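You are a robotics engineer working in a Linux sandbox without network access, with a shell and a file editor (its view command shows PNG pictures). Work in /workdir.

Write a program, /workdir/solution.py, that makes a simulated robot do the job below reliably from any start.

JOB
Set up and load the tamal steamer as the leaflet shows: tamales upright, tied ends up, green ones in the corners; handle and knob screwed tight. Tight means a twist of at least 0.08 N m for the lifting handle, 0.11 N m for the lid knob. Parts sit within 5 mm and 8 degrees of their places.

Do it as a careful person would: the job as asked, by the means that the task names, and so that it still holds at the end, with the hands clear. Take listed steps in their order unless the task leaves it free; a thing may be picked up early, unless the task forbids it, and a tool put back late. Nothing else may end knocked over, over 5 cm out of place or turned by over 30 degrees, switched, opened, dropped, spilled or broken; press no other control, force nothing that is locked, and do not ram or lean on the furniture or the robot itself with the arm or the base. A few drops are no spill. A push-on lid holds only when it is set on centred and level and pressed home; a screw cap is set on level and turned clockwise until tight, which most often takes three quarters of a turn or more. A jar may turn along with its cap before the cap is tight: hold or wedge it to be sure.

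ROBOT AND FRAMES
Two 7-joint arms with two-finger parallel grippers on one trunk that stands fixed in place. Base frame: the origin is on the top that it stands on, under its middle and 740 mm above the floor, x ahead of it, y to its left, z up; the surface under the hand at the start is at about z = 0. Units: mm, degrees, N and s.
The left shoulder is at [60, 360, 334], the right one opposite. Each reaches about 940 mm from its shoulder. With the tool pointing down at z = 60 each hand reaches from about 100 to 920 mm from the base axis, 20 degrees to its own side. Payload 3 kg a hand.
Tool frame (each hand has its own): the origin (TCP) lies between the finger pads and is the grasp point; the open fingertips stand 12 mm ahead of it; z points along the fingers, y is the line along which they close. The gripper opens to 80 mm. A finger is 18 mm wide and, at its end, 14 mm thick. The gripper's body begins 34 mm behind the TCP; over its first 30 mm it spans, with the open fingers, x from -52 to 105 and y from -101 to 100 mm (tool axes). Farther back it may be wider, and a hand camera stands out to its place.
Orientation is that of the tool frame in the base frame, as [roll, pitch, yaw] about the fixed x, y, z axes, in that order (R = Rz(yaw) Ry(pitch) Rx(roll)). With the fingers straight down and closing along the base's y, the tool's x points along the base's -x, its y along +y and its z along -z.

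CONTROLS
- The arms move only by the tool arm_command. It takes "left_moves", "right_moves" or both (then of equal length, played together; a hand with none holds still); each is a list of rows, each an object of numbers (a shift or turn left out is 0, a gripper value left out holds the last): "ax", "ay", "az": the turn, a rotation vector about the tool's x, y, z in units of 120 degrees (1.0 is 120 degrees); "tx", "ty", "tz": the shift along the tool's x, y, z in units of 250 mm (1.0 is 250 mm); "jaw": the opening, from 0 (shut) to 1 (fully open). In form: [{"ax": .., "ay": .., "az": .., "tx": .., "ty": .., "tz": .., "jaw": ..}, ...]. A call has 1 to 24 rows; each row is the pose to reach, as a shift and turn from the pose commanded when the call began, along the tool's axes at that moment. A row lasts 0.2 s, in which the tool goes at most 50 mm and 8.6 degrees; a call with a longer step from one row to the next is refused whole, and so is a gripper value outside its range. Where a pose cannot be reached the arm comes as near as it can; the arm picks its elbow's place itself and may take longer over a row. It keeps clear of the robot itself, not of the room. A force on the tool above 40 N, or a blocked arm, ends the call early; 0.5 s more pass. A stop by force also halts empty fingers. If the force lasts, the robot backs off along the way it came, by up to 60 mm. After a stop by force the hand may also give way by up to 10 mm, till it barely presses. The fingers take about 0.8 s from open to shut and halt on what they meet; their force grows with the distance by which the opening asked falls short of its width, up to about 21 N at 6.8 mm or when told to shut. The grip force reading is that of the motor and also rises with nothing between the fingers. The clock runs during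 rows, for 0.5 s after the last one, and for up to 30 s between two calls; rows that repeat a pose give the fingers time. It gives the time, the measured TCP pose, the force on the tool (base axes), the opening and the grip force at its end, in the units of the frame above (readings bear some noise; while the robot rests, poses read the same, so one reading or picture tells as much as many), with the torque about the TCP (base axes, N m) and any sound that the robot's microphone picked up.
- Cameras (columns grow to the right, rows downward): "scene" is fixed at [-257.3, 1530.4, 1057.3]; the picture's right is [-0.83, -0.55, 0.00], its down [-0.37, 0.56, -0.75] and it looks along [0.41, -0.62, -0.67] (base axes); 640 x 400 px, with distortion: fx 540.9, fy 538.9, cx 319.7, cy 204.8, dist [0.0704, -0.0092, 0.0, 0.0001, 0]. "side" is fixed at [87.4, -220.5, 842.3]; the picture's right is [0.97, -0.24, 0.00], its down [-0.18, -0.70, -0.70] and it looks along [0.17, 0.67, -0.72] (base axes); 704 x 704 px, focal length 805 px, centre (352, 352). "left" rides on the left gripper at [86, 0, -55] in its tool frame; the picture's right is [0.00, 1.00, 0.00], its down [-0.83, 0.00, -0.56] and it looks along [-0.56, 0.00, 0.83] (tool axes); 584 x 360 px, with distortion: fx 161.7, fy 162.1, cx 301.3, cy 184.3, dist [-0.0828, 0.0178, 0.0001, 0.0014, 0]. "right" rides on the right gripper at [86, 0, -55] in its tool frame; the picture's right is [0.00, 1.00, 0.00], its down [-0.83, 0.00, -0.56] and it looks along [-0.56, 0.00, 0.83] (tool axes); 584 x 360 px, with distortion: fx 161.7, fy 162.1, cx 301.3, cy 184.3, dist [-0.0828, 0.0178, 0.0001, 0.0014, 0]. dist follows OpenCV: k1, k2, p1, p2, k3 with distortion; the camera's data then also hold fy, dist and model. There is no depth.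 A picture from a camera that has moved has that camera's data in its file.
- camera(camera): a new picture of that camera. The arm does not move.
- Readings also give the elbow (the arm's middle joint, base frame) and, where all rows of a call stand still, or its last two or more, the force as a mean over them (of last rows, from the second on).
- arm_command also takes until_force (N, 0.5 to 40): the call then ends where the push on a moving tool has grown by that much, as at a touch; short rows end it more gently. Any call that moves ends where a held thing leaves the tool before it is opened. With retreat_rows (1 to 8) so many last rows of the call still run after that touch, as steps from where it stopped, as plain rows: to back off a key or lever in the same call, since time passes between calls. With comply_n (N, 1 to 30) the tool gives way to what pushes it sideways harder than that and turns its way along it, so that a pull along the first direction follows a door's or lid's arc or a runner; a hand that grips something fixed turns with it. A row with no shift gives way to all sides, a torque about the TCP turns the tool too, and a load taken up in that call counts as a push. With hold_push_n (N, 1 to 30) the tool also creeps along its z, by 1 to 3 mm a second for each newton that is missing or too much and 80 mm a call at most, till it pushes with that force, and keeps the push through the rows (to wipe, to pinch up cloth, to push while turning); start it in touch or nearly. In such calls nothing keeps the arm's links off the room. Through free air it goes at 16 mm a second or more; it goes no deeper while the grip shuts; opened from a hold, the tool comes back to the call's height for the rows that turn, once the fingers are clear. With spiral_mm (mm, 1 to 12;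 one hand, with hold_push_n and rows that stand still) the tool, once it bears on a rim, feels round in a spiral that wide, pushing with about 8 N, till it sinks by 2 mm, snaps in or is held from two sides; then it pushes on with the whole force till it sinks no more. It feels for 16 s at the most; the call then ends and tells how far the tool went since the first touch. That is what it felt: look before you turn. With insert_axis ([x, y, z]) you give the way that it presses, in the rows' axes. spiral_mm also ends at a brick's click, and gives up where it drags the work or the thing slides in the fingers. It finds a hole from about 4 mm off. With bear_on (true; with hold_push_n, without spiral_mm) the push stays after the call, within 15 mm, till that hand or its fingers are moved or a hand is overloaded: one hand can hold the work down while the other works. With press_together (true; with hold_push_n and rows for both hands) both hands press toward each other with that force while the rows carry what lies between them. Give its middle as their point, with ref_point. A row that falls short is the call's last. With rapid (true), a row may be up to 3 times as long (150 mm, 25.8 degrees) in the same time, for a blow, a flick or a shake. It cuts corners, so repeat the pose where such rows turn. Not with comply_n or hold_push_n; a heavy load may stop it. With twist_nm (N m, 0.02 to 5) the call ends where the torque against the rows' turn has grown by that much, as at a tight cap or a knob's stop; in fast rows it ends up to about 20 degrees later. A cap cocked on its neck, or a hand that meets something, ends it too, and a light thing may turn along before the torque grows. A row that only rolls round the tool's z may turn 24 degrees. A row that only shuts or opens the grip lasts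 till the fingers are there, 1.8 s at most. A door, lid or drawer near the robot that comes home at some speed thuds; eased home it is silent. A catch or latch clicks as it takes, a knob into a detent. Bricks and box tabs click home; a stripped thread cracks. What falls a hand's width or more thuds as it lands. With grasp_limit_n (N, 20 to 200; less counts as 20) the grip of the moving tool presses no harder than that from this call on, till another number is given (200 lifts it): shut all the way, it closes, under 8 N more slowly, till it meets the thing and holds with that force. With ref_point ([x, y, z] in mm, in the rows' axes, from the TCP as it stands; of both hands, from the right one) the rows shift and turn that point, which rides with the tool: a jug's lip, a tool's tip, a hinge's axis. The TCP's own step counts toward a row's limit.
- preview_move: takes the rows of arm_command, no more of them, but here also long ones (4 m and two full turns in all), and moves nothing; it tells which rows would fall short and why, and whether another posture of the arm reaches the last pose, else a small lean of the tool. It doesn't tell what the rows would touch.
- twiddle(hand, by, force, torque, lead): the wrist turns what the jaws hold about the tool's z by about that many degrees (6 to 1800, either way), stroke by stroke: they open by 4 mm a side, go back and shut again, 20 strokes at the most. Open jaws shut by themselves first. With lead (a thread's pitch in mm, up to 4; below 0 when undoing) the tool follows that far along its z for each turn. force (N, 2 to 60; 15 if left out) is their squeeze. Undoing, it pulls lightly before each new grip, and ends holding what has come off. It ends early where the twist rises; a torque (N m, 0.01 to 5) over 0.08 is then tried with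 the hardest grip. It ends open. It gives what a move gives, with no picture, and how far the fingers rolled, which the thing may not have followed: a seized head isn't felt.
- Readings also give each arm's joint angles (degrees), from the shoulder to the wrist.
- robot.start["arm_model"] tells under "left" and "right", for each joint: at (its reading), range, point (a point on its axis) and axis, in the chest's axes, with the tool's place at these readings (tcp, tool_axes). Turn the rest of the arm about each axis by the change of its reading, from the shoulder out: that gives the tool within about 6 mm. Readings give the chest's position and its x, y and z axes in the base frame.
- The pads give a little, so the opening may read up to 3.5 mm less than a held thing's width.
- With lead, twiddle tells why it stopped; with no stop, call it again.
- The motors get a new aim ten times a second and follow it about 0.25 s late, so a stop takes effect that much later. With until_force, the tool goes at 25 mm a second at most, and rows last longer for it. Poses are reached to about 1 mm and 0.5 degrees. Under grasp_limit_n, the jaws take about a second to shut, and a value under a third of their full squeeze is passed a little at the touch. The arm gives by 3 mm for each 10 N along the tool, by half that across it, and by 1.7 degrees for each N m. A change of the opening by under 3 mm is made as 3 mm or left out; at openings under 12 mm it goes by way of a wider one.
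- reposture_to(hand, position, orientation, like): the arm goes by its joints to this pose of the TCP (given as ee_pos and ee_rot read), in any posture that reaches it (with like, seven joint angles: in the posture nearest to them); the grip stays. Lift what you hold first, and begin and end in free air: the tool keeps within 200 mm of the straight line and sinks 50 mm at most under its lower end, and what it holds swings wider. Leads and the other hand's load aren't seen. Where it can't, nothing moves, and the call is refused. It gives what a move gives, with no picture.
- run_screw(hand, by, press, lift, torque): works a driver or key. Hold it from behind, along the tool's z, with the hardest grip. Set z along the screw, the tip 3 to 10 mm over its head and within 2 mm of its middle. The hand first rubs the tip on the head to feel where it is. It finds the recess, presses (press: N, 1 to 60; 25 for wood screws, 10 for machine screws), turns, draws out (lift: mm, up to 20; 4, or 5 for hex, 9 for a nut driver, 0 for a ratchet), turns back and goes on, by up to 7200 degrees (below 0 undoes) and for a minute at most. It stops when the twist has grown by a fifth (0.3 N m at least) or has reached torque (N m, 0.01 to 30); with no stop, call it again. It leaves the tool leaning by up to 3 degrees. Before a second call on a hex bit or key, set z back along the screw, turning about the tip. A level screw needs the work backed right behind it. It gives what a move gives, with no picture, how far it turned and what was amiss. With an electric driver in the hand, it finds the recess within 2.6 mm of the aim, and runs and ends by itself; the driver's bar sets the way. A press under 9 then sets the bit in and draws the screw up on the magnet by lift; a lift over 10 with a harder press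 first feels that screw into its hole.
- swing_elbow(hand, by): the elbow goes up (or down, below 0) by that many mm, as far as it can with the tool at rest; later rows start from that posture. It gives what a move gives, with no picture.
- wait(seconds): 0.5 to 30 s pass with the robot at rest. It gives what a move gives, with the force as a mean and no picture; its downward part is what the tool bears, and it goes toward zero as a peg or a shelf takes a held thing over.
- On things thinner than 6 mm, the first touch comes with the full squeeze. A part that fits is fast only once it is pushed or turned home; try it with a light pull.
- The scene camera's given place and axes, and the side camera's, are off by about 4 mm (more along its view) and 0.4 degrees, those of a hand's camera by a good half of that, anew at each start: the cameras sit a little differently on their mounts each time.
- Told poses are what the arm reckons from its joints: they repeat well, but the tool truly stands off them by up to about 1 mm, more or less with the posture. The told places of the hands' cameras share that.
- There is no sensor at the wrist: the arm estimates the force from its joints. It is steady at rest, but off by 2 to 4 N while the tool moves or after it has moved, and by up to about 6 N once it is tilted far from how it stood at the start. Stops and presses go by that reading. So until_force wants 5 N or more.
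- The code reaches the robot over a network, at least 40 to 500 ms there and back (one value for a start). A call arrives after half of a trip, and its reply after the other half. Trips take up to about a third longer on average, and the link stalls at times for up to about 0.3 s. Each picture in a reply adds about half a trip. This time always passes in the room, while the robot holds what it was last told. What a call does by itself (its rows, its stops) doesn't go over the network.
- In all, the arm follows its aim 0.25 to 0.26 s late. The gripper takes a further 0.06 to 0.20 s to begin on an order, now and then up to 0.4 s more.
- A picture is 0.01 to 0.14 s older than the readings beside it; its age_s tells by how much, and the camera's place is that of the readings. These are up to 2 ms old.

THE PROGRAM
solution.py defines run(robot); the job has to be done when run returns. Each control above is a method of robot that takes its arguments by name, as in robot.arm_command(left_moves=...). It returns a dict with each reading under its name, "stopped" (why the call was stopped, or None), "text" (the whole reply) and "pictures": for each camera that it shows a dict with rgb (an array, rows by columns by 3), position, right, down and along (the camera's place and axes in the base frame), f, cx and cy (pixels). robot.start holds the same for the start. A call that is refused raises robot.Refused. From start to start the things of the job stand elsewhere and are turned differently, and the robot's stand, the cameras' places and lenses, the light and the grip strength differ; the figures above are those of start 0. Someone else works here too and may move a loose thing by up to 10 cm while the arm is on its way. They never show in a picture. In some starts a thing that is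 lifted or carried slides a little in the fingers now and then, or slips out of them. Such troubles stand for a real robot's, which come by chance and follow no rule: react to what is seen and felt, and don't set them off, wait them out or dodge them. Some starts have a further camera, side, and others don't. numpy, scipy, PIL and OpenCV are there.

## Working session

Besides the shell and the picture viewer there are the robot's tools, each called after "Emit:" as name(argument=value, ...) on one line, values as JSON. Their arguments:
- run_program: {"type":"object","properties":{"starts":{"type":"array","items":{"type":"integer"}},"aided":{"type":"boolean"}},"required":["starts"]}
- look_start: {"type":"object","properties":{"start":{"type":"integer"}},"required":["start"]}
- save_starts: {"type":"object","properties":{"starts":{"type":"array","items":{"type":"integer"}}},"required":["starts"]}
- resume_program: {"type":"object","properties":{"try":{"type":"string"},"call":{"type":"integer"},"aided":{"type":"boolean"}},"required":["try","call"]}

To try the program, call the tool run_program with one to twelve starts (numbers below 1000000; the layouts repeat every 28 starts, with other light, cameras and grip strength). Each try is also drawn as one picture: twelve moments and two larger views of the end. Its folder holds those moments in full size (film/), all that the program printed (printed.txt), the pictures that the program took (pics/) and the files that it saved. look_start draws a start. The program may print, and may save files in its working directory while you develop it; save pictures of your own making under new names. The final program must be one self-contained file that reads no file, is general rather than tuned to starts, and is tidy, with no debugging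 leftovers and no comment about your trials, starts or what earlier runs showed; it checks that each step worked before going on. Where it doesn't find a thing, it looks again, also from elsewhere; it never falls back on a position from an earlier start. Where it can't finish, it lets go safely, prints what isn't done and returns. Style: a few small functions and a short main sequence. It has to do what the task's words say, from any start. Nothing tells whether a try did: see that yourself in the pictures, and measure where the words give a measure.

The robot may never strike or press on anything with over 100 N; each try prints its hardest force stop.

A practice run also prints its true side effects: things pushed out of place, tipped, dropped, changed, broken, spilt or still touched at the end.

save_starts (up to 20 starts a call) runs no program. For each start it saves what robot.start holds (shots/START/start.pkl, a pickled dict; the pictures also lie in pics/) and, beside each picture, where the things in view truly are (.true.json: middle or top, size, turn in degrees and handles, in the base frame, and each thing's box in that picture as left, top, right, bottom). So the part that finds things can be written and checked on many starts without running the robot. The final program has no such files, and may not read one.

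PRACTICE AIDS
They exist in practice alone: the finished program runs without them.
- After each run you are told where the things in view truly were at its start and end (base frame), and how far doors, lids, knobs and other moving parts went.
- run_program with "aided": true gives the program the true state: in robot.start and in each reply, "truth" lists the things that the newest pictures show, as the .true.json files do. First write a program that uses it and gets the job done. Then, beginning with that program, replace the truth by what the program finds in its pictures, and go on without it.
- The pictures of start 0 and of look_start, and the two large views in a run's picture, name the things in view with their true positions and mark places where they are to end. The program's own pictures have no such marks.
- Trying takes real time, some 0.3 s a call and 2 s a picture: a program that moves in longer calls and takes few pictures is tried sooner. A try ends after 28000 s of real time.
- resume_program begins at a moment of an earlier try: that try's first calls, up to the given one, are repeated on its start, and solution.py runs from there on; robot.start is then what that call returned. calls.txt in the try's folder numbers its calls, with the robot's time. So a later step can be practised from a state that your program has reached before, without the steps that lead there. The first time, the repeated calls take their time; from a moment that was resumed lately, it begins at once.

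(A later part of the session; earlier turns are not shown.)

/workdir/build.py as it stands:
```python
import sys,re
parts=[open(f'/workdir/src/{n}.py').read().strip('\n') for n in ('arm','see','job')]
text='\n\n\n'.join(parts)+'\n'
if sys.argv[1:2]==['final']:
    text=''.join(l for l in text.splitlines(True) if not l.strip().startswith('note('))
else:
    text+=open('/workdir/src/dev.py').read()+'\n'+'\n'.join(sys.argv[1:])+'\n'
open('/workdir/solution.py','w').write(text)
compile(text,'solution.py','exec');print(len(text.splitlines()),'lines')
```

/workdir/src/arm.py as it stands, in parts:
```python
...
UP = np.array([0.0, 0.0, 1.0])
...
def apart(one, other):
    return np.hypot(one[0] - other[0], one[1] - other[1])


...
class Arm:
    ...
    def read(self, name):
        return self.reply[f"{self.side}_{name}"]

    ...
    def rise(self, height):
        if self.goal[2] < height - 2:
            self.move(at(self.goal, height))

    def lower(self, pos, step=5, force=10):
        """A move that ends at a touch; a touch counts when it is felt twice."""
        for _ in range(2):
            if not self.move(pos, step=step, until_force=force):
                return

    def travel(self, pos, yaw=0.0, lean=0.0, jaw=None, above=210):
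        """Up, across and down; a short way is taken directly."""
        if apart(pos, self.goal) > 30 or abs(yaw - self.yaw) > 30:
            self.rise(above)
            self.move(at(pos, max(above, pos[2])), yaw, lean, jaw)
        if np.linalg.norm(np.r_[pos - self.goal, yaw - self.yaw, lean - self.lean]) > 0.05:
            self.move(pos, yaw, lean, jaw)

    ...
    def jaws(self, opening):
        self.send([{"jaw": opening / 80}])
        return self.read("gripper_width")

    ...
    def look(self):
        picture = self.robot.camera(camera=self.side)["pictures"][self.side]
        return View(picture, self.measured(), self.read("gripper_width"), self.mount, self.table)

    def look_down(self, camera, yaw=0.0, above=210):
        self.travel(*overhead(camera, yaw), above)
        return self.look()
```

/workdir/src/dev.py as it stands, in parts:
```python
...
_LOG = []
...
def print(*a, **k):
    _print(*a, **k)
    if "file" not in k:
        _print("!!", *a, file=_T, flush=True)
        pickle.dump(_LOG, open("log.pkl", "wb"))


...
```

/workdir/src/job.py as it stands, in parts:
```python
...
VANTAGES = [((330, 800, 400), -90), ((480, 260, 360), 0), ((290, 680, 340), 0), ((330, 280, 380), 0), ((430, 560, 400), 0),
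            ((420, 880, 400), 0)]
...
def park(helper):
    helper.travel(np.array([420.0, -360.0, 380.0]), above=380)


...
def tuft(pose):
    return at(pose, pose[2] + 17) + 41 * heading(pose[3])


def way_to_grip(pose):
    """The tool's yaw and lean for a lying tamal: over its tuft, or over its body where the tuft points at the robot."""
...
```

Emit:
run_program(starts=[7,3,0], aided=true)

```text
start 7: the program ran to its end; ended at 165 s after 115 calls; force stops 0; side effects: ts leaf1 broken; ts leaf2 broken; ts leaf3 broken; picture: runs/035_start7/film.png
truly, at the start (base frame, mm): tamal steamer pot middle [299.0, 551.0, 49.0], turned -89.0 degrees; steaming rack middle [199.0, 957.0, 25.0], turned -116.0 degrees; silver divider middle [340.0, 734.0, 33.0], turned 0.0 degrees; red divider middle [340.0, 802.0, 33.0], turned 0.0 degrees; silver divider middle [340.0, 700.0, 33.0], turned 0.0 degrees; red divider middle [340.0, 768.0, 33.0], turned 0.0 degrees; banana-leaf tamal middle [353.0, 377.0, 28.0], turned -91.0 degrees; banana-leaf tamal middle [356.0, 312.0, 28.0], turned -86.0 degrees; banana-leaf tamal middle [358.0, 239.0, 28.0], turned -89.0 degrees; banana-leaf tamal middle [361.0, 174.0, 28.0], turned -84.0 degrees; corn-husk tamal middle [218.0, 377.0, 28.0], turned -85.0 degrees; corn-husk tamal middle [221.0, 303.0, 28.0], turned -90.0 degrees; corn-husk tamal middle [223.0, 236.0, 28.0], turned -87.0 degrees; corn-husk tamal middle [226.0, 162.0, 28.0], turned -92.0 degrees; domed steamer lid middle [523.0, 943.0, 34.0], turned -71.0 degrees; lifting handle middle [195.0, 780.0, 39.0], turned -90.0 degrees
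truly, at the end (base frame, mm): tamal steamer pot middle [299.0, 551.0, 49.0], turned -89.0 degrees; steaming rack middle [199.0, 957.0, 25.0], turned -116.0 degrees; silver divider middle [340.0, 734.0, 33.0], turned 0.0 degrees; red divider middle [340.0, 802.0, 33.0], turned 0.0 degrees; silver divider middle [340.0, 700.0, 33.0], turned 0.0 degrees; red divider middle [340.0, 768.0, 33.0], turned 0.0 degrees; banana-leaf tamal middle [353.0, 377.0, 28.0], turned -91.0 degrees; banana-leaf tamal middle [355.0, 314.0, 28.0], turned -89.0 degrees; banana-leaf tamal middle [542.0, 191.0, 49.0], turned -180.0 degrees; banana-leaf tamal middle [360.0, 175.0, 28.0], turned -86.0 degrees; corn-husk tamal middle [218.0, 377.0, 28.0], turned -85.0 degrees; corn-husk tamal middle [221.0, 303.0, 28.0], turned -90.0 degrees; corn-husk tamal middle [223.0, 236.0, 28.0], turned -87.0 degrees; corn-husk tamal middle [226.0, 162.0, 28.0], turned -92.0 degrees; domed steamer lid middle [523.0, 943.0, 34.0], turned -71.0 degrees; lifting handle middle [195.0, 780.0, 39.0], turned -90.0 degrees
air 28 21.8:21.8 21.6:21.8 21.4:21.8 21.2:20.9 21.0:20.9 20.8:20.9 20.6:20.9
air 28.35 21.8:21.8 21.6:21.8 21.4:21.8 21.2:20.9 21.0:20.9 20.8:20.9 20.6:20.9
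 stairs 21.85:21.8/0.4 21.25:21.4/2.3S 20.85:20.9/0.2 20.35:20.9/0.2 20.35:20.9/0.1 20.35:20.9/0.0 20.35:20.9/0.0 20.35:20.9/0.1 20.35:20.9/0.0 20.35:20.9/0.1
 lifted [ -42.   -3. -107.] tilt 90 z [14.0, 43.0] 20.9/0.1 -23.0
the tamal does not hang in the fingers as it should 20.9/0.0
 stairs 21.85:21.8/0.5 21.25:21.4/1.6S 20.85:20.4/0.0 19.85:19.4/0.1 18.85:18.5/0.0 17.95:18.0/2.0S 17.45:17.0/7.7
 lifted [-40.   0. -10.] tilt 81 z [103.0, 147.0] 17.0/7.4 -48.0
 turned [  1.  -4. -40.] tilt 3 z [44.0, 145.0] 17.0/7.2 -47.0
 down [540.3 190.2  90.4] [  1.  -2. -40.] tilt 4 z [0.0, 100.0] 17.0/7.8S
 stairs 21.85:22.1/0.1 21.55:21.4/1.7 20.85:21.1/2.7 20.55:21.1/3.3 20.55:16.3/23.6S
 lifted [ -42.   -1. -107.] tilt 90 z [14.0, 43.0] 20.9/0.1 -24.0
 turned [  2. -59. -86.] tilt 0 z [0.0, 98.0] 20.9/0.3 -15.0
 down [540. 250.  88.] [  2. -59. -39.] tilt 0 z [0.0, 98.0] 20.9/0.0

start 3: the program ran to its end; ended at 101 s after 86 calls; force stops 0; side effects: ts leaf2 broken; picture: runs/035_start3/film.png
truly, at the start (base frame, mm): tamal steamer pot middle [356.0, 555.0, 49.0], turned -88.0 degrees; steaming rack middle [220.0, 939.0, 25.0], turned -105.0 degrees; silver divider middle [340.0, 734.0, 33.0], turned 0.0 degrees; red divider middle [340.0, 802.0, 33.0], turned 0.0 degrees; silver divider middle [340.0, 700.0, 33.0], turned 0.0 degrees; red divider middle [340.0, 768.0, 33.0], turned 0.0 degrees; banana-leaf tamal middle [409.0, 369.0, 28.0], turned -95.0 degrees; banana-leaf tamal middle [407.0, 304.0, 28.0], turned -90.0 degrees; banana-leaf tamal middle [405.0, 231.0, 28.0], turned -93.0 degrees; banana-leaf tamal middle [403.0, 165.0, 28.0], turned -88.0 degrees; corn-husk tamal middle [274.0, 378.0, 28.0], turned -89.0 degrees;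 corn-husk tamal middle [272.0, 304.0, 28.0], turned -94.0 degrees; corn-husk tamal middle [270.0, 237.0, 28.0], turned -91.0 degrees; corn-husk tamal middle [268.0, 163.0, 28.0], turned -96.0 degrees; domed steamer lid middle [449.0, 933.0, 34.0], turned -95.0 degrees; lifting handle middle [195.0, 780.0, 39.0], turned -90.0 degrees
truly, at the end (base frame, mm): tamal steamer pot middle [356.0, 555.0, 49.0], turned -88.0 degrees; steaming rack middle [220.0, 939.0, 25.0], turned -105.0 degrees; silver divider middle [340.0, 734.0, 33.0], turned 0.0 degrees; red divider middle [340.0, 802.0, 33.0], turned 0.0 degrees; silver divider middle [340.0, 700.0, 33.0], turned 0.0 degrees; red divider middle [340.0, 768.0, 33.0], turned 0.0 degrees; banana-leaf tamal middle [409.0, 369.0, 28.0], turned -95.0 degrees; banana-leaf tamal middle [429.0, 316.0, 63.0], turned -97.0 degrees; banana-leaf tamal middle [405.0, 232.0, 28.0], turned -94.0 degrees; banana-leaf tamal middle [430.0, 152.0, 63.0], turned -85.0 degrees; corn-husk tamal middle [274.0, 378.0, 28.0], turned -89.0 degrees; corn-husk tamal middle [272.0, 304.0, 28.0], turned -94.0 degrees; corn-husk tamal middle [270.0, 237.0, 28.0], turned -91.0 degrees; corn-husk tamal middle [268.0, 163.0, 28.0], turned -96.0 degrees; domed steamer lid middle [449.0, 933.0, 34.0], turned -95.0 degrees; lifting handle middle [195.0, 780.0, 39.0], turned -90.0 degrees
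air 28 21.8:21.7 21.6:21.7 21.4:21.7 21.2:20.7 21.0:20.7 20.8:20.7 20.6:20.7
air 28.35 21.8:21.7 21.6:21.7 21.4:21.7 21.2:20.7 21.0:20.7 20.8:20.7 20.6:20.7
 stairs 21.85:21.9/0.9 21.35:21.4/1.8S 20.85:21.1/2.5 20.55:21.0/3.4 20.45:21.0/3.6
the tamal does not hang in the fingers as it should 20.9/3.3
 stairs 21.85:22.0/0.5 21.45:21.4/1.6 20.85:21.2/2.7 20.65:21.1/3.3 20.55:16.7/21.7S
 lifted [-16. -77. -72.] tilt 0 z [14.0, 112.0] 20.9/0.1 -23.0
the tamal does not hang in the fingers as it should 20.9/0.1
 stairs 21.85:22.0/0.4 21.45:21.4/1.7 20.85:21.2/3.0 20.65:21.1/3.7
the tamal does not hang in the fingers as it should 20.9/2.3

start 0: the program ran to its end; ended at 129 s after 87 calls; force stops 0; side effects: none; picture: runs/035_start0/film.png
truly, at the start (base frame, mm): tamal steamer pot middle [358.0, 552.0, 49.0], turned -101.0 degrees; steaming rack middle [178.0, 944.0, 25.0], turned -111.0 degrees; silver divider middle [340.0, 734.0, 33.0], turned 0.0 degrees; red divider middle [340.0, 802.0, 33.0], turned 0.0 degrees; silver divider middle [340.0, 700.0, 33.0], turned 0.0 degrees; red divider middle [340.0, 768.0, 33.0], turned 0.0 degrees; banana-leaf tamal middle [378.0, 365.0, 28.0], turned -93.0 degrees; banana-leaf tamal middle [379.0, 300.0, 28.0], turned -88.0 degrees; banana-leaf tamal middle [380.0, 227.0, 28.0], turned -91.0 degrees; banana-leaf tamal middle [380.0, 161.0, 28.0], turned -86.0 degrees; corn-husk tamal middle [243.0, 369.0, 28.0], turned -87.0 degrees; corn-husk tamal middle [244.0, 295.0, 28.0], turned -92.0 degrees; corn-husk tamal middle [245.0, 228.0, 28.0], turned -89.0 degrees; corn-husk tamal middle [245.0, 153.0, 28.0], turned -94.0 degrees; domed steamer lid middle [491.0, 951.0, 34.0], turned -107.0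 degrees; lifting handle middle [195.0, 780.0, 39.0], turned -90.0 degrees
truly, at the end (base frame, mm): tamal steamer pot middle [358.0, 552.0, 49.0], turned -101.0 degrees; steaming rack middle [178.0, 944.0, 25.0], turned -111.0 degrees; silver divider middle [340.0, 734.0, 33.0], turned 0.0 degrees; red divider middle [340.0, 802.0, 33.0], turned 0.0 degrees; silver divider middle [340.0, 700.0, 33.0], turned 0.0 degrees; red divider middle [340.0, 768.0, 33.0], turned 0.0 degrees; banana-leaf tamal middle [378.0, 365.0, 28.0], turned -93.0 degrees; banana-leaf tamal middle [529.0, 176.0, 14.0], turned -156.0 degrees; banana-leaf tamal middle [379.0, 226.0, 28.0], turned -91.0 degrees; banana-leaf tamal middle [544.0, 104.0, 49.0], turned 117.0 degrees; corn-husk tamal middle [243.0, 369.0, 28.0], turned -87.0 degrees; corn-husk tamal middle [244.0, 295.0, 28.0], turned -92.0 degrees; corn-husk tamal middle [245.0, 228.0, 28.0], turned -89.0 degrees; corn-husk tamal middle [245.0, 153.0, 28.0], turned -94.0 degrees; domed steamer lid middle [491.0, 951.0, 34.0], turned -107.0 degrees; lifting handle middle [195.0, 780.0, 39.0], turned -90.0 degrees
air 28 21.8:21.4 21.6:21.4 21.4:21.4 21.2:21.4 21.0:21.4 20.8:20.4 20.6:20.4
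air 28.35 21.8:21.4 21.6:21.4 21.4:21.4 21.2:21.4 21.0:21.4 20.8:20.4 20.6:20.4
 stairs 21.85:21.8/1.0 21.25:19.0/16.2S
 lifted [-42.  -3.  -3.] tilt 90 z [118.0, 147.0] 19.0/15.3 -64.0
 turned [  1.  -4. -42.] tilt 2 z [43.0, 143.0] 18.7/14.2 -65.0
 down [539.5 130.   90.9] [  2.  -4. -41.] tilt 2 z [0.0, 99.0] 18.4/14.5S
 stairs 21.85:21.8/0.8 21.25:21.4/1.9 20.85:21.4/2.1 20.85:21.4/2.0 20.85:20.1/18.6
it slipped out of the fingers 19.0/16.8S
 stairs 21.85:22.1/0.1 21.55:21.8/1.1 21.25:19.0/15.8S
 lifted [-41.  -1.  -4.] tilt 90 z [117.0, 146.0] 18.7/14.7 -63.0
 turned [ -11.  -74. -121.] tilt 90 z [0.0, 29.0] 21.4/0.1 -72.0
 down [540. 250.  88.] [-11. -74. -74.] tilt 90 z [0.0, 29.0] 21.4/0.0
```

```bash
cd /workdir && cat > exp/e8.py <<'EOF'
def _run(robot):
    arm = Arm(robot, "left"); park(Arm(robot, "right"))
    arm.look_down(*VANTAGES[1])
    C = sorted([t for t in _LOG[-1]['truth'] if 'corn' in t['name']], key=lambda t: t['centre'][1])
    last = [0]
    def rd(r):
        dt, last[0] = r['clock'] - last[0], r['clock']
        return '%.1f/%.0f%s(%.1f)' % (r['left_gripper_width'], r['left_grip_force'], 'S' if r['stopped'] else '', dt)
    def J(v, **k): return robot.arm_command(left_moves=[{'jaw': v / 80}], **k)
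    def M(vs, **k): return robot.arm_command(left_moves=[dict({'tz': (-1.2 if (len(vs) - i) % 2 == 0 else 0) / 250}, **({} if v is None else {'jaw': v / 80})) for i, v in enumerate(vs)], **k)
    pose = np.array([*C[0]['centre'][:2], 14, C[0]['yaw'] + 90])
    yaw, lean = way_to_grip(pose)
    arm.travel(tuft(pose) + 22 * UP, yaw, lean, jaw=38, above=120)
    arm.lower(tuft(pose))
    f = open('out.txt', 'w')
    def series(label, fn, n=5, op=36):
        o = []
        for k in range(n):
            rd(J(op)); o.append(fn())
        print(label, *o, file=f, flush=True)
    for second in (21.6, 21.0, 20.4, 22.2):
        series('19.2 then %s' % second, lambda: rd(J(19.2)) + '>' + rd(J(second)), 3)
    for n in (0, 1, 2):
        series('rows 19.2,%d,21.6' % n, lambda: rd(M([19.2] + [None] * n + [21.6] + [None] * (4 - n))))
    for op in (80, 50, 26, 23):
        series('from %s' % op, lambda: rd(J(19.2)), 5, op)
    for ask in (18.2, 17.2, 16.2, 15.2):
        series('ask %s' % ask, lambda: rd(J(ask)), 3)
    series('limit 19.2', lambda: rd(J(19.2, grasp_limit_n=20)))
    series('limit 16', lambda: rd(J(16, grasp_limit_n=20)), 3)
    series('limit 0', lambda: rd(J(0, grasp_limit_n=20)), 3)
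    J(38, grasp_limit_n=200)
    series('rapid 19.2', lambda: rd(M([19.2, None, None, None], rapid=True)))
    series('comply 19.2', lambda: rd(M([19.2, None, None, None], comply_n=20)))
    series('until 19.2', lambda: rd(M([19.2, None, None, None], until_force=20)))
    J(38)
    arm.rise(150)
EOF
python3 build.py "$(cat exp/e8.py)"
```

```text
1074 lines
```

Emit:
run_program(starts=[7], aided=true)

```text
start 7: the program ran to its end; ended at 268 s after 193 calls; force stops 1, the hardest at 40 N; side effects: none; picture: runs/036_start7/film.png
truly, at the start (base frame, mm): tamal steamer pot middle [299.0, 551.0, 49.0], turned -89.0 degrees; steaming rack middle [199.0, 957.0, 25.0], turned -116.0 degrees; silver divider middle [340.0, 734.0, 33.0], turned 0.0 degrees; red divider middle [340.0, 802.0, 33.0], turned 0.0 degrees; silver divider middle [340.0, 700.0, 33.0], turned 0.0 degrees; red divider middle [340.0, 768.0, 33.0], turned 0.0 degrees; banana-leaf tamal middle [353.0, 377.0, 28.0], turned -91.0 degrees; banana-leaf tamal middle [356.0, 312.0, 28.0], turned -86.0 degrees; banana-leaf tamal middle [358.0, 239.0, 28.0], turned -89.0 degrees; banana-leaf tamal middle [361.0, 174.0, 28.0], turned -84.0 degrees; corn-husk tamal middle [218.0, 377.0, 28.0], turned -85.0 degrees; corn-husk tamal middle [221.0, 303.0, 28.0], turned -90.0 degrees; corn-husk tamal middle [223.0, 236.0, 28.0], turned -87.0 degrees; corn-husk tamal middle [226.0, 162.0, 28.0], turned -92.0 degrees; domed steamer lid middle [523.0, 943.0, 34.0], turned -71.0 degrees; lifting handle middle [195.0, 780.0, 39.0], turned -90.0 degrees
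truly, at the end (base frame, mm): tamal steamer pot middle [299.0, 551.0, 49.0], turned -89.0 degrees; steaming rack middle [199.0, 957.0, 25.0], turned -116.0 degrees; silver divider middle [340.0, 734.0, 33.0], turned 0.0 degrees; red divider middle [340.0, 802.0, 33.0], turned 0.0 degrees; silver divider middle [340.0, 700.0, 33.0], turned 0.0 degrees; red divider middle [340.0, 768.0, 33.0], turned 0.0 degrees; banana-leaf tamal middle [353.0, 377.0, 28.0], turned -91.0 degrees; banana-leaf tamal middle [356.0, 312.0, 28.0], turned -86.0 degrees; banana-leaf tamal middle [358.0, 239.0, 28.0], turned -89.0 degrees; banana-leaf tamal middle [361.0, 174.0, 28.0], turned -84.0 degrees; corn-husk tamal middle [218.0, 377.0, 28.0], turned -85.0 degrees; corn-husk tamal middle [221.0, 303.0, 28.0], turned -90.0 degrees; corn-husk tamal middle [223.0, 236.0, 28.0], turned -87.0 degrees; corn-husk tamal middle [210.0, 193.0, 28.0], turned -85.0 degrees; domed steamer lid middle [523.0, 943.0, 34.0], turned -71.0 degrees; lifting handle middle [195.0, 780.0, 39.0], turned -90.0 degrees
```

```bash
cd /workdir && cat runs/036_start7/out.txt
```

```text
19.2 then 21.6 19.2/1(1.1)>22.1/0(1.4) 19.2/0(1.1)>22.1/0(1.4) 19.2/0(1.3)>22.1/0(1.4)
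19.2 then 21.0 19.2/0(1.2)>22.1/0(1.4) 19.2/0(1.1)>22.1/0(1.4) 19.2/0(1.4)>22.1/0(1.4)
19.2 then 20.4 19.2/0(1.1)>19.2/0(0.9) 19.2/0(1.1)>19.2/0(0.9) 19.2/0(1.1)>19.2/0(0.9)
19.2 then 22.2 19.2/0(1.3)>22.1/0(1.4) 19.2/0(1.1)>22.1/0(1.4) 19.2/0(1.2)>22.1/0(0.9)
rows 19.2,0,21.6 21.8/0(1.9) 21.8/0(2.0) 21.8/0(1.9) 21.8/0(1.9) 21.1/0(1.9)
rows 19.2,1,21.6 22.1/0(1.9) 22.1/0(2.4) 22.1/0(2.0) 22.1/0(1.9) 22.1/0(1.9)
rows 19.2,2,21.6 21.4/0(2.0) 22.3/0(1.9) 22.3/0(1.9) 22.3/0(1.9) 22.3/0(1.9)
from 80 19.2/0(1.5) 18.7/0(1.5) 18.7/0(1.5) 19.7/0(1.5) 19.0/0(2.1)
from 50 19.0/0(1.3) 19.0/0(1.3) 19.0/0(1.3) 19.0/0(1.3) 19.0/0(1.3)
from 26 19.0/0(1.3) 19.0/0(1.1) 19.0/0(1.1) 19.0/0(1.1) 19.0/0(1.1)
from 23 19.0/0(1.5) 19.0/0(1.4) 19.0/0(1.4) 19.0/0(1.4) 19.0/0(1.4)
ask 18.2 18.0/0(1.1) 18.0/0(1.1) 18.0/0(1.1)
ask 17.2 17.0/0(1.1) 17.0/0(1.2) 17.0/0(1.1)
ask 16.2 16.1/0(1.3) 16.1/0(1.2) 16.1/0(1.1)
ask 15.2 14.9/0(1.3) 14.9/0(1.3) 14.9/0(1.1)
limit 19.2 19.2/0(1.7) 20.4/0(1.5) 20.6/0(1.7) 18.7/0(1.7) 18.7/0(1.8)
limit 16 15.8/0(1.7) 15.8/0(1.7) 15.8/0(1.7)
limit 0 0.0/34(2.6) 0.0/0(2.5) 0.5/0(2.5)
rapid 19.2 19.4/0(1.5) 19.4/0(1.5) 19.4/0(1.5) 19.4/0(1.5) 19.4/0(1.5)
comply 19.2 19.4/0(1.5) 19.4/0(1.5) 19.4/0(1.5) 19.4/0(1.5) 19.4/0(1.5)
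until 19.2 19.4/0(1.6) 19.4/0(1.5) 19.4/0(1.6) 19.4/0(1.5) 19.4/0(1.6)
```

```bash
cd /workdir && python3 - <<'EOF'
s=open('exp/e8.py').read()
s=s.replace("""    pose = np.array([*C[0]['centre'][:2], 14, C[0]['yaw'] + 90])
    yaw, lean = way_to_grip(pose)
    arm.travel(tuft(pose) + 22 * UP, yaw, lean, jaw=38, above=120)
""","""    for h in (70, 70, 22):
        pose = np.array([*C[0]['centre'][:2], 14, C[0]['yaw'] + 90])
        yaw, lean = way_to_grip(pose)
        arm.travel(tuft(pose) + h * UP, yaw, lean, jaw=38, above=120)
        arm.look()
        C = sorted([t for t in _LOG[-1]['truth'] if 'corn' in t['name']], key=lambda t: t['centre'][1])
""")
s=s.replace("(21.6, 21.0, 20.4, 22.2)","(21.6, 21.0, 20.4)").replace("""for n in (0, 1, 2):
        series('rows 19.2,%d,21.6' % n, lambda: rd(M([19.2] + [None] * n + [21.6] + [None] * (4 - n))))""","""for n in (0, 1, 2):
      for second in (21.6, 20.5):
        series('rows 19.2,%d,%s' % (n, second), lambda: rd(M([19.2] + [None] * n + [second] + [None] * (4 - n))), 4)""")
open('exp/e8.py','w').write(s)
EOF
python3 build.py "$(cat exp/e8.py)"
```

```text
1078 lines
```

Emit:
run_program(starts=[7], aided=true)

```text
start 7: the program ran to its end; ended at 297 s after 205 calls; force stops 0; side effects: none; picture: runs/037_start7/film.png
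truly, at the start (base frame, mm): tamal steamer pot middle [299.0, 551.0, 49.0], turned -89.0 degrees; steaming rack middle [199.0, 957.0, 25.0], turned -116.0 degrees; silver divider middle [340.0, 734.0, 33.0], turned 0.0 degrees; red divider middle [340.0, 802.0, 33.0], turned 0.0 degrees; silver divider middle [340.0, 700.0, 33.0], turned 0.0 degrees; red divider middle [340.0, 768.0, 33.0], turned 0.0 degrees; banana-leaf tamal middle [353.0, 377.0, 28.0], turned -91.0 degrees; banana-leaf tamal middle [356.0, 312.0, 28.0], turned -86.0 degrees; banana-leaf tamal middle [358.0, 239.0, 28.0], turned -89.0 degrees; banana-leaf tamal middle [361.0, 174.0, 28.0], turned -84.0 degrees; corn-husk tamal middle [218.0, 377.0, 28.0], turned -85.0 degrees; corn-husk tamal middle [221.0, 303.0, 28.0], turned -90.0 degrees; corn-husk tamal middle [223.0, 236.0, 28.0], turned -87.0 degrees; corn-husk tamal middle [226.0, 162.0, 28.0], turned -92.0 degrees; domed steamer lid middle [523.0, 943.0, 34.0], turned -71.0 degrees; lifting handle middle [195.0, 780.0, 39.0], turned -90.0 degrees
truly, at the end (base frame, mm): tamal steamer pot middle [299.0, 551.0, 49.0], turned -89.0 degrees; steaming rack middle [199.0, 957.0, 25.0], turned -116.0 degrees; silver divider middle [340.0, 734.0, 33.0], turned 0.0 degrees; red divider middle [340.0, 802.0, 33.0], turned 0.0 degrees; silver divider middle [340.0, 700.0, 33.0], turned 0.0 degrees; red divider middle [340.0, 768.0, 33.0], turned 0.0 degrees; banana-leaf tamal middle [353.0, 377.0, 28.0], turned -91.0 degrees; banana-leaf tamal middle [356.0, 312.0, 28.0], turned -86.0 degrees; banana-leaf tamal middle [358.0, 239.0, 28.0], turned -89.0 degrees; banana-leaf tamal middle [361.0, 174.0, 28.0], turned -84.0 degrees; corn-husk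 tamal middle [218.0, 377.0, 28.0], turned -85.0 degrees; corn-husk tamal middle [221.0, 303.0, 28.0], turned -90.0 degrees; corn-husk tamal middle [223.0, 236.0, 28.0], turned -87.0 degrees; corn-husk tamal middle [221.0, 162.0, 28.0], turned -92.0 degrees; domed steamer lid middle [523.0, 943.0, 34.0], turned -71.0 degrees; lifting handle middle [195.0, 780.0, 39.0], turned -90.0 degrees
```

```bash
cd /workdir && cat runs/037_start7/out.txt
```

```text
19.2 then 21.6 21.8/23(1.3)>21.8/44(1.5) 21.8/22(1.1)>21.8/44(1.4) 21.8/22(1.2)>21.8/44(1.4)
19.2 then 21.0 21.8/22(1.1)>21.8/4(1.4) 21.8/22(1.1)>21.8/4(1.5) 21.8/22(1.1)>21.8/4(0.9)
19.2 then 20.4 21.8/22(1.3)>21.8/13(1.4) 21.8/22(1.1)>21.8/13(1.4) 21.8/23(1.1)>21.8/13(1.4)
rows 19.2,0,21.6 21.8/1(1.9) 22.1/0(1.9) 22.1/0(1.9) 21.8/3(2.0)
rows 19.2,0,20.5 21.6/12(1.9) 21.6/9(2.4) 21.6/9(2.0) 21.6/9(2.4)
rows 19.2,1,21.6 21.6/9(1.9) 21.6/43(1.9) 21.6/9(1.9) 21.6/9(1.9)
rows 19.2,1,20.5 21.6/9(1.9) 21.6/9(1.9) 21.6/8(1.9) 21.6/8(1.9)
rows 19.2,2,21.6 21.8/2(2.5) 21.8/1(2.4) 22.1/3(2.5) 21.8/3(2.4)
rows 19.2,2,20.5 21.6/10(1.9) 21.6/10(2.0) 21.6/10(1.9) 21.6/9(1.9)
from 80 21.6/21(1.5) 21.6/21(1.5) 21.6/22(1.5) 21.4/16(1.9) 21.4/17(1.5)
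from 50 21.4/16(1.5) 21.4/16(1.5) 21.4/17(1.5) 21.4/17(1.1) 21.4/17(1.3)
from 26 21.4/17(1.3) 21.4/17(1.1) 21.4/16(1.4) 21.4/17(1.3) 21.4/16(1.3)
from 23 21.4/17(1.3) 21.4/16(1.3) 21.4/16(1.3) 21.4/17(1.3) 21.4/17(1.4)
ask 18.2 21.1/24(1.3) 21.1/24(1.3) 21.1/24(1.4)
ask 17.2 21.1/27(1.8) 21.1/27(1.8) 21.1/27(1.9)
ask 16.2 21.1/44(1.7) 21.1/43(1.9) 20.9/43(1.7)
ask 15.2 20.9/42(1.9) 20.9/43(1.6) 20.9/42(1.6)
limit 19.2 21.4/16(1.7) 21.4/16(1.9) 21.4/15(1.9) 21.4/16(2.0) 21.4/16(1.9)
limit 16 21.4/17(1.9) 21.4/17(1.8) 21.4/17(1.9)
limit 0 21.4/17(1.7) 21.4/17(1.9) 21.4/17(1.9)
rapid 19.2 21.4/17(1.5) 21.4/16(1.5) 21.4/16(1.5) 21.4/17(1.5) 21.4/16(1.5)
comply 19.2 21.4/16(1.5) 21.4/16(1.6) 21.1/20(1.5) 21.4/16(1.5) 21.4/16(1.5)
until 19.2 21.1/20(1.5) 21.4/16(1.5) 21.4/16(1.6) 21.4/16(1.5) 21.4/16(1.5)
```

```bash
cd /workdir && cat > exp/e9.py <<'EOF'
def _run(robot):
    arm = Arm(robot, "left"); park(Arm(robot, "right"))
    arm.look_down(*VANTAGES[1])
    def greens(): return sorted([t for t in _LOG[-1]['truth'] if 'banana' in t['name']], key=lambda t: t['centre'][1])
    G = greens()
    last = [0]
    def rd(r):
        dt, last[0] = r['clock'] - last[0], r['clock']
        return '%.1f/%.0f%s' % (r['left_gripper_width'], r['left_grip_force'], 'S' if r['stopped'] else '')
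    def J(v, **k): return robot.arm_command(left_moves=[{'jaw': v / 80}], **k)
    def goto(t):
        for h in (70, 22):
            pose = np.array([*t['centre'][:2], 14, t['yaw'] + 90])
            yaw, lean = way_to_grip(pose)
            arm.travel(tuft(pose) + h * UP, yaw, lean, jaw=38, above=120)
            if h == 70:
                arm.look()
                t = min(greens(), key=lambda u: apart(u['centre'], t['centre']))
        arm.lower(tuft(pose))
    f = open('out.txt', 'w')
    def A():
        r = J(0, grasp_limit_n=20)
        return rd(r) + '>' + rd(J(r['left_gripper_width'] - 1.4))
    def B(): return rd(J(16.5, grasp_limit_n=20)) + '>' + rd(robot.wait(seconds=1))
    def C(): return rd(J(17.6, grasp_limit_n=20)) + '>' + rd(robot.wait(seconds=1))
    def D():
        J(23.5, grasp_limit_n=200)
        return rd(J(18.2)) + '>' + rd(robot.wait(seconds=1))
    for t, fn in zip(G, (A, B, C, D)):
        goto(t)
        o = []
        for k in range(6):
            o.append(fn()); J(32, grasp_limit_n=200)
        print(fn.__name__, *o, file=f, flush=True)
        J(38)
    arm.rise(150)
EOF
python3 build.py "$(cat exp/e9.py)"
```

```text
1073 lines
```

Emit:
run_program(starts=[7,6,3], aided=true)

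```text
start 7: the program ran to its end; ended at 154 s after 110 calls; force stops 0; side effects: ts leaf0 broken; ts leaf2 broken; ts leaf3 broken; picture: runs/038_start7/film.png
truly, at the start (base frame, mm): tamal steamer pot middle [299.0, 551.0, 49.0], turned -89.0 degrees; steaming rack middle [199.0, 957.0, 25.0], turned -116.0 degrees; silver divider middle [340.0, 734.0, 33.0], turned 0.0 degrees; red divider middle [340.0, 802.0, 33.0], turned 0.0 degrees; silver divider middle [340.0, 700.0, 33.0], turned 0.0 degrees; red divider middle [340.0, 768.0, 33.0], turned 0.0 degrees; banana-leaf tamal middle [353.0, 377.0, 28.0], turned -91.0 degrees; banana-leaf tamal middle [356.0, 312.0, 28.0], turned -86.0 degrees; banana-leaf tamal middle [358.0, 239.0, 28.0], turned -89.0 degrees; banana-leaf tamal middle [361.0, 174.0, 28.0], turned -84.0 degrees; corn-husk tamal middle [218.0, 377.0, 28.0], turned -85.0 degrees; corn-husk tamal middle [221.0, 303.0, 28.0], turned -90.0 degrees; corn-husk tamal middle [223.0, 236.0, 28.0], turned -87.0 degrees; corn-husk tamal middle [226.0, 162.0, 28.0], turned -92.0 degrees; domed steamer lid middle [523.0, 943.0, 34.0], turned -71.0 degrees; lifting handle middle [195.0, 780.0, 39.0], turned -90.0 degrees
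truly, at the end (base frame, mm): tamal steamer pot middle [299.0, 551.0, 49.0], turned -89.0 degrees; steaming rack middle [199.0, 957.0, 25.0], turned -116.0 degrees; silver divider middle [340.0, 734.0, 33.0], turned 0.0 degrees; red divider middle [340.0, 802.0, 33.0], turned 0.0 degrees; silver divider middle [340.0, 700.0, 33.0], turned 0.0 degrees; red divider middle [340.0, 768.0, 33.0], turned 0.0 degrees; banana-leaf tamal middle [353.0, 377.0, 28.0], turned -92.0 degrees; banana-leaf tamal middle [355.0, 311.0, 28.0], turned -85.0 degrees; banana-leaf tamal middle [358.0, 239.0, 28.0], turned -90.0 degrees; banana-leaf tamal middle [360.0, 174.0, 28.0], turned -85.0 degrees; corn-husk tamal middle [218.0, 377.0, 28.0], turned -85.0 degrees; corn-husk tamal middle [221.0, 303.0, 28.0], turned -90.0 degrees; corn-husk tamal middle [223.0, 236.0, 28.0], turned -87.0 degrees; corn-husk tamal middle [226.0, 162.0, 28.0], turned -92.0 degrees; domed steamer lid middle [523.0, 943.0, 34.0], turned -71.0 degrees; lifting handle middle [195.0, 780.0, 39.0], turned -90.0 degrees

start 6: the program ran to its end; ended at 182 s after 110 calls; force stops 0; side effects: ts leaf3 broken; picture: runs/038_start6/film.png
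truly, at the start (base frame, mm): tamal steamer pot middle [354.0, 587.0, 49.0], turned -90.0 degrees; steaming rack middle [268.0, 967.0, 25.0], turned -70.0 degrees; silver divider middle [340.0, 734.0, 33.0], turned 0.0 degrees; red divider middle [340.0, 802.0, 33.0], turned 0.0 degrees; silver divider middle [340.0, 700.0, 33.0], turned 0.0 degrees; red divider middle [340.0, 768.0, 33.0], turned 0.0 degrees; banana-leaf tamal middle [411.0, 335.0, 28.0], turned -115.0 degrees; banana-leaf tamal middle [386.0, 274.0, 28.0], turned -110.0 degrees; banana-leaf tamal middle [359.0, 207.0, 28.0], turned -113.0 degrees; banana-leaf tamal middle [334.0, 146.0, 28.0], turned -108.0 degrees; corn-husk tamal middle [288.0, 391.0, 28.0], turned -109.0 degrees; corn-husk tamal middle [260.0, 322.0, 28.0], turned -114.0 degrees; corn-husk tamal middle [234.0, 259.0, 28.0], turned -111.0 degrees; corn-husk tamal middle [206.0, 191.0, 28.0], turned -116.0 degrees; domed steamer lid middle [490.0, 952.0, 34.0], turned -97.0 degrees; lifting handle middle [195.0, 780.0, 39.0], turned -90.0 degrees
truly, at the end (base frame, mm): tamal steamer pot middle [354.0, 587.0, 49.0], turned -90.0 degrees; steaming rack middle [268.0, 967.0, 25.0], turned -70.0 degrees; silver divider middle [340.0, 734.0, 33.0], turned 0.0 degrees; red divider middle [340.0, 802.0, 33.0], turned 0.0 degrees; silver divider middle [340.0, 700.0, 33.0], turned 0.0 degrees; red divider middle [340.0, 768.0, 33.0], turned 0.0 degrees; banana-leaf tamal middle [410.0, 336.0, 28.0], turned -116.0 degrees; banana-leaf tamal middle [386.0, 275.0, 28.0], turned -111.0 degrees; banana-leaf tamal middle [358.0, 207.0, 28.0], turned -113.0 degrees; banana-leaf tamal middle [333.0, 147.0, 28.0], turned -108.0 degrees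; corn-husk tamal middle [288.0, 391.0, 28.0], turned -109.0 degrees; corn-husk tamal middle [260.0, 322.0, 28.0], turned -114.0 degrees; corn-husk tamal middle [234.0, 259.0, 28.0], turned -111.0 degrees; corn-husk tamal middle [206.0, 191.0, 28.0], turned -116.0 degrees; domed steamer lid middle [490.0, 952.0, 34.0], turned -97.0 degrees; lifting handle middle [195.0, 780.0, 39.0], turned -90.0 degrees

start 3: the program ran to its end; ended at 138 s after 110 calls; force stops 0; side effects: ts leaf2 broken; ts leaf3 broken; picture: runs/038_start3/film.png
truly, at the start (base frame, mm): tamal steamer pot middle [356.0, 555.0, 49.0], turned -88.0 degrees; steaming rack middle [220.0, 939.0, 25.0], turned -105.0 degrees; silver divider middle [340.0, 734.0, 33.0], turned 0.0 degrees; red divider middle [340.0, 802.0, 33.0], turned 0.0 degrees; silver divider middle [340.0, 700.0, 33.0], turned 0.0 degrees; red divider middle [340.0, 768.0, 33.0], turned 0.0 degrees; banana-leaf tamal middle [409.0, 369.0, 28.0], turned -95.0 degrees; banana-leaf tamal middle [407.0, 304.0, 28.0], turned -90.0 degrees; banana-leaf tamal middle [405.0, 231.0, 28.0], turned -93.0 degrees; banana-leaf tamal middle [403.0, 165.0, 28.0], turned -88.0 degrees; corn-husk tamal middle [274.0, 378.0, 28.0], turned -89.0 degrees; corn-husk tamal middle [272.0, 304.0, 28.0], turned -94.0 degrees; corn-husk tamal middle [270.0, 237.0, 28.0], turned -91.0 degrees; corn-husk tamal middle [268.0, 163.0, 28.0], turned -96.0 degrees; domed steamer lid middle [449.0, 933.0, 34.0], turned -95.0 degrees; lifting handle middle [195.0, 780.0, 39.0], turned -90.0 degrees
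truly, at the end (base frame, mm): tamal steamer pot middle [356.0, 555.0, 49.0], turned -88.0 degrees; steaming rack middle [220.0, 939.0, 25.0], turned -105.0 degrees; silver divider middle [340.0, 734.0, 33.0], turned 0.0 degrees; red divider middle [340.0, 802.0, 33.0], turned 0.0 degrees; silver divider middle [340.0, 700.0, 33.0], turned 0.0 degrees; red divider middle [340.0, 768.0, 33.0], turned 0.0 degrees; banana-leaf tamal middle [380.0, 361.0, 28.0], turned -95.0 degrees; banana-leaf tamal middle [406.0, 304.0, 28.0], turned -91.0 degrees; banana-leaf tamal middle [404.0, 232.0, 28.0], turned -95.0 degrees; banana-leaf tamal middle [402.0, 165.0, 28.0], turned -88.0 degrees; corn-husk tamal middle [274.0, 378.0, 28.0], turned -89.0 degrees; corn-husk tamal middle [272.0, 304.0, 28.0], turned -94.0 degrees; corn-husk tamal middle [270.0, 237.0, 28.0], turned -91.0 degrees; corn-husk tamal middle [268.0, 163.0, 28.0], turned -96.0 degrees; domed steamer lid middle [449.0, 933.0, 34.0], turned -95.0 degrees; lifting handle middle [195.0, 780.0, 39.0], turned -90.0 degrees
```

```bash
cd /workdir && tail -n 5 runs/038_start*/out.txt
```

```text
==> runs/038_start3/out.txt <==
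A 18.5/15>18.7/9 18.4/18>18.5/11 18.1/18>18.1/13 18.1/17>18.1/11 18.0/17>18.1/11 17.8/17>17.9/12
B 19.4/18>19.1/17 19.0/18>18.9/17 18.5/17>18.5/16 18.6/14>18.6/14 18.1/14>18.1/13 18.3/13>18.1/13
C 19.2/15>18.9/10 19.0/8>19.0/9 18.9/8>18.9/9 18.8/10>18.7/11 18.6/11>18.7/10 18.9/9>18.9/8
D 17.9/0>17.9/0 17.9/0>17.9/0 17.9/0>17.9/0 17.9/0>17.9/0 17.9/0>17.9/0 17.9/0>17.9/0

==> runs/038_start6/out.txt <==
A 19.2/16>19.0/12 18.2/19>18.5/10 18.0/18>18.5/10 18.0/19>18.5/10 18.0/18>18.5/10 18.0/18>18.5/10
B 19.7/20>19.7/19 19.7/19>19.2/17 19.2/17>19.2/17 19.2/17>19.2/16 19.2/17>19.2/17 19.2/17>19.2/17
C 19.2/16>19.2/15 19.4/14>19.4/14 19.2/15>19.2/15 19.4/14>19.4/14 19.4/14>19.4/14 19.4/14>19.4/14
D 19.7/14>19.7/14 19.9/11>19.9/11 19.9/14>19.7/14 19.9/14>19.7/14 19.7/15>19.7/14 19.7/14>19.7/14

==> runs/038_start7/out.txt <==
A 19.7/16>19.2/9 18.2/18>18.5/14 18.2/19>18.5/14 18.2/17>18.5/14 18.2/17>18.5/14 18.2/17>18.5/14
B 18.7/17>18.5/17 18.2/19>18.2/13 18.2/13>18.2/12 18.0/16>18.0/15 18.2/14>18.2/13 18.2/14>18.2/14
C 19.4/15>19.2/14 19.2/15>19.2/14 19.2/11>19.2/12 19.2/11>19.2/12 19.0/15>19.0/15 19.0/15>19.0/14
D 15.8/40S>17.8/0 17.8/0>17.8/0 17.8/0>17.8/0 17.8/0>17.8/0 17.8/0>17.8/0 17.8/0>17.8/0
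```

```bash
cd /workdir && cat > exp/e10.py <<'EOF'
def _run(robot):
    arm = Arm(robot, "left"); park(Arm(robot, "right"))
    arm.jaws(0); strength = arm.read("grip_force") * 1.28
    arm.look_down(*VANTAGES[1])
    def greens(): return sorted([t for t in _LOG[-1]['truth'] if 'banana' in t['name']], key=lambda t: t['centre'][1])
    G = greens()
    def rd(r): return '%.1f/%.0f%s' % (r['left_gripper_width'], r['left_grip_force'], 'S' if r['stopped'] else '')
    def J(v, **k): return robot.arm_command(left_moves=[{'jaw': v / 80}], **k)
    def goto(t):
        for h in (70, 22):
            pose = np.array([*t['centre'][:2], 14, t['yaw'] + 90])
            yaw, lean = way_to_grip(pose)
            arm.travel(tuft(pose) + h * UP, yaw, lean, jaw=38, above=100)
            if h == 70:
                arm.look()
                t = min(greens(), key=lambda u: apart(u['centre'], t['centre']))
        arm.lower(tuft(pose))
    f = open('out.txt', 'w')
    ask = 20 - max(2.3, 72 / strength)
    print('strength %.0f ask %.1f' % (strength, ask), file=f)
    for t in G[:3]:
        goto(t)
        o = []
        for k in range(4):
            o.append(rd(J(ask, grasp_limit_n=20)) + '>' + rd(robot.wait(seconds=3 if k < 2 else 0.5))); J(38, grasp_limit_n=200)
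        print(*o, file=f, flush=True)
    arm.rise(150)
EOF
python3 build.py "$(cat exp/e10.py)"
```

```text
1064 lines
```

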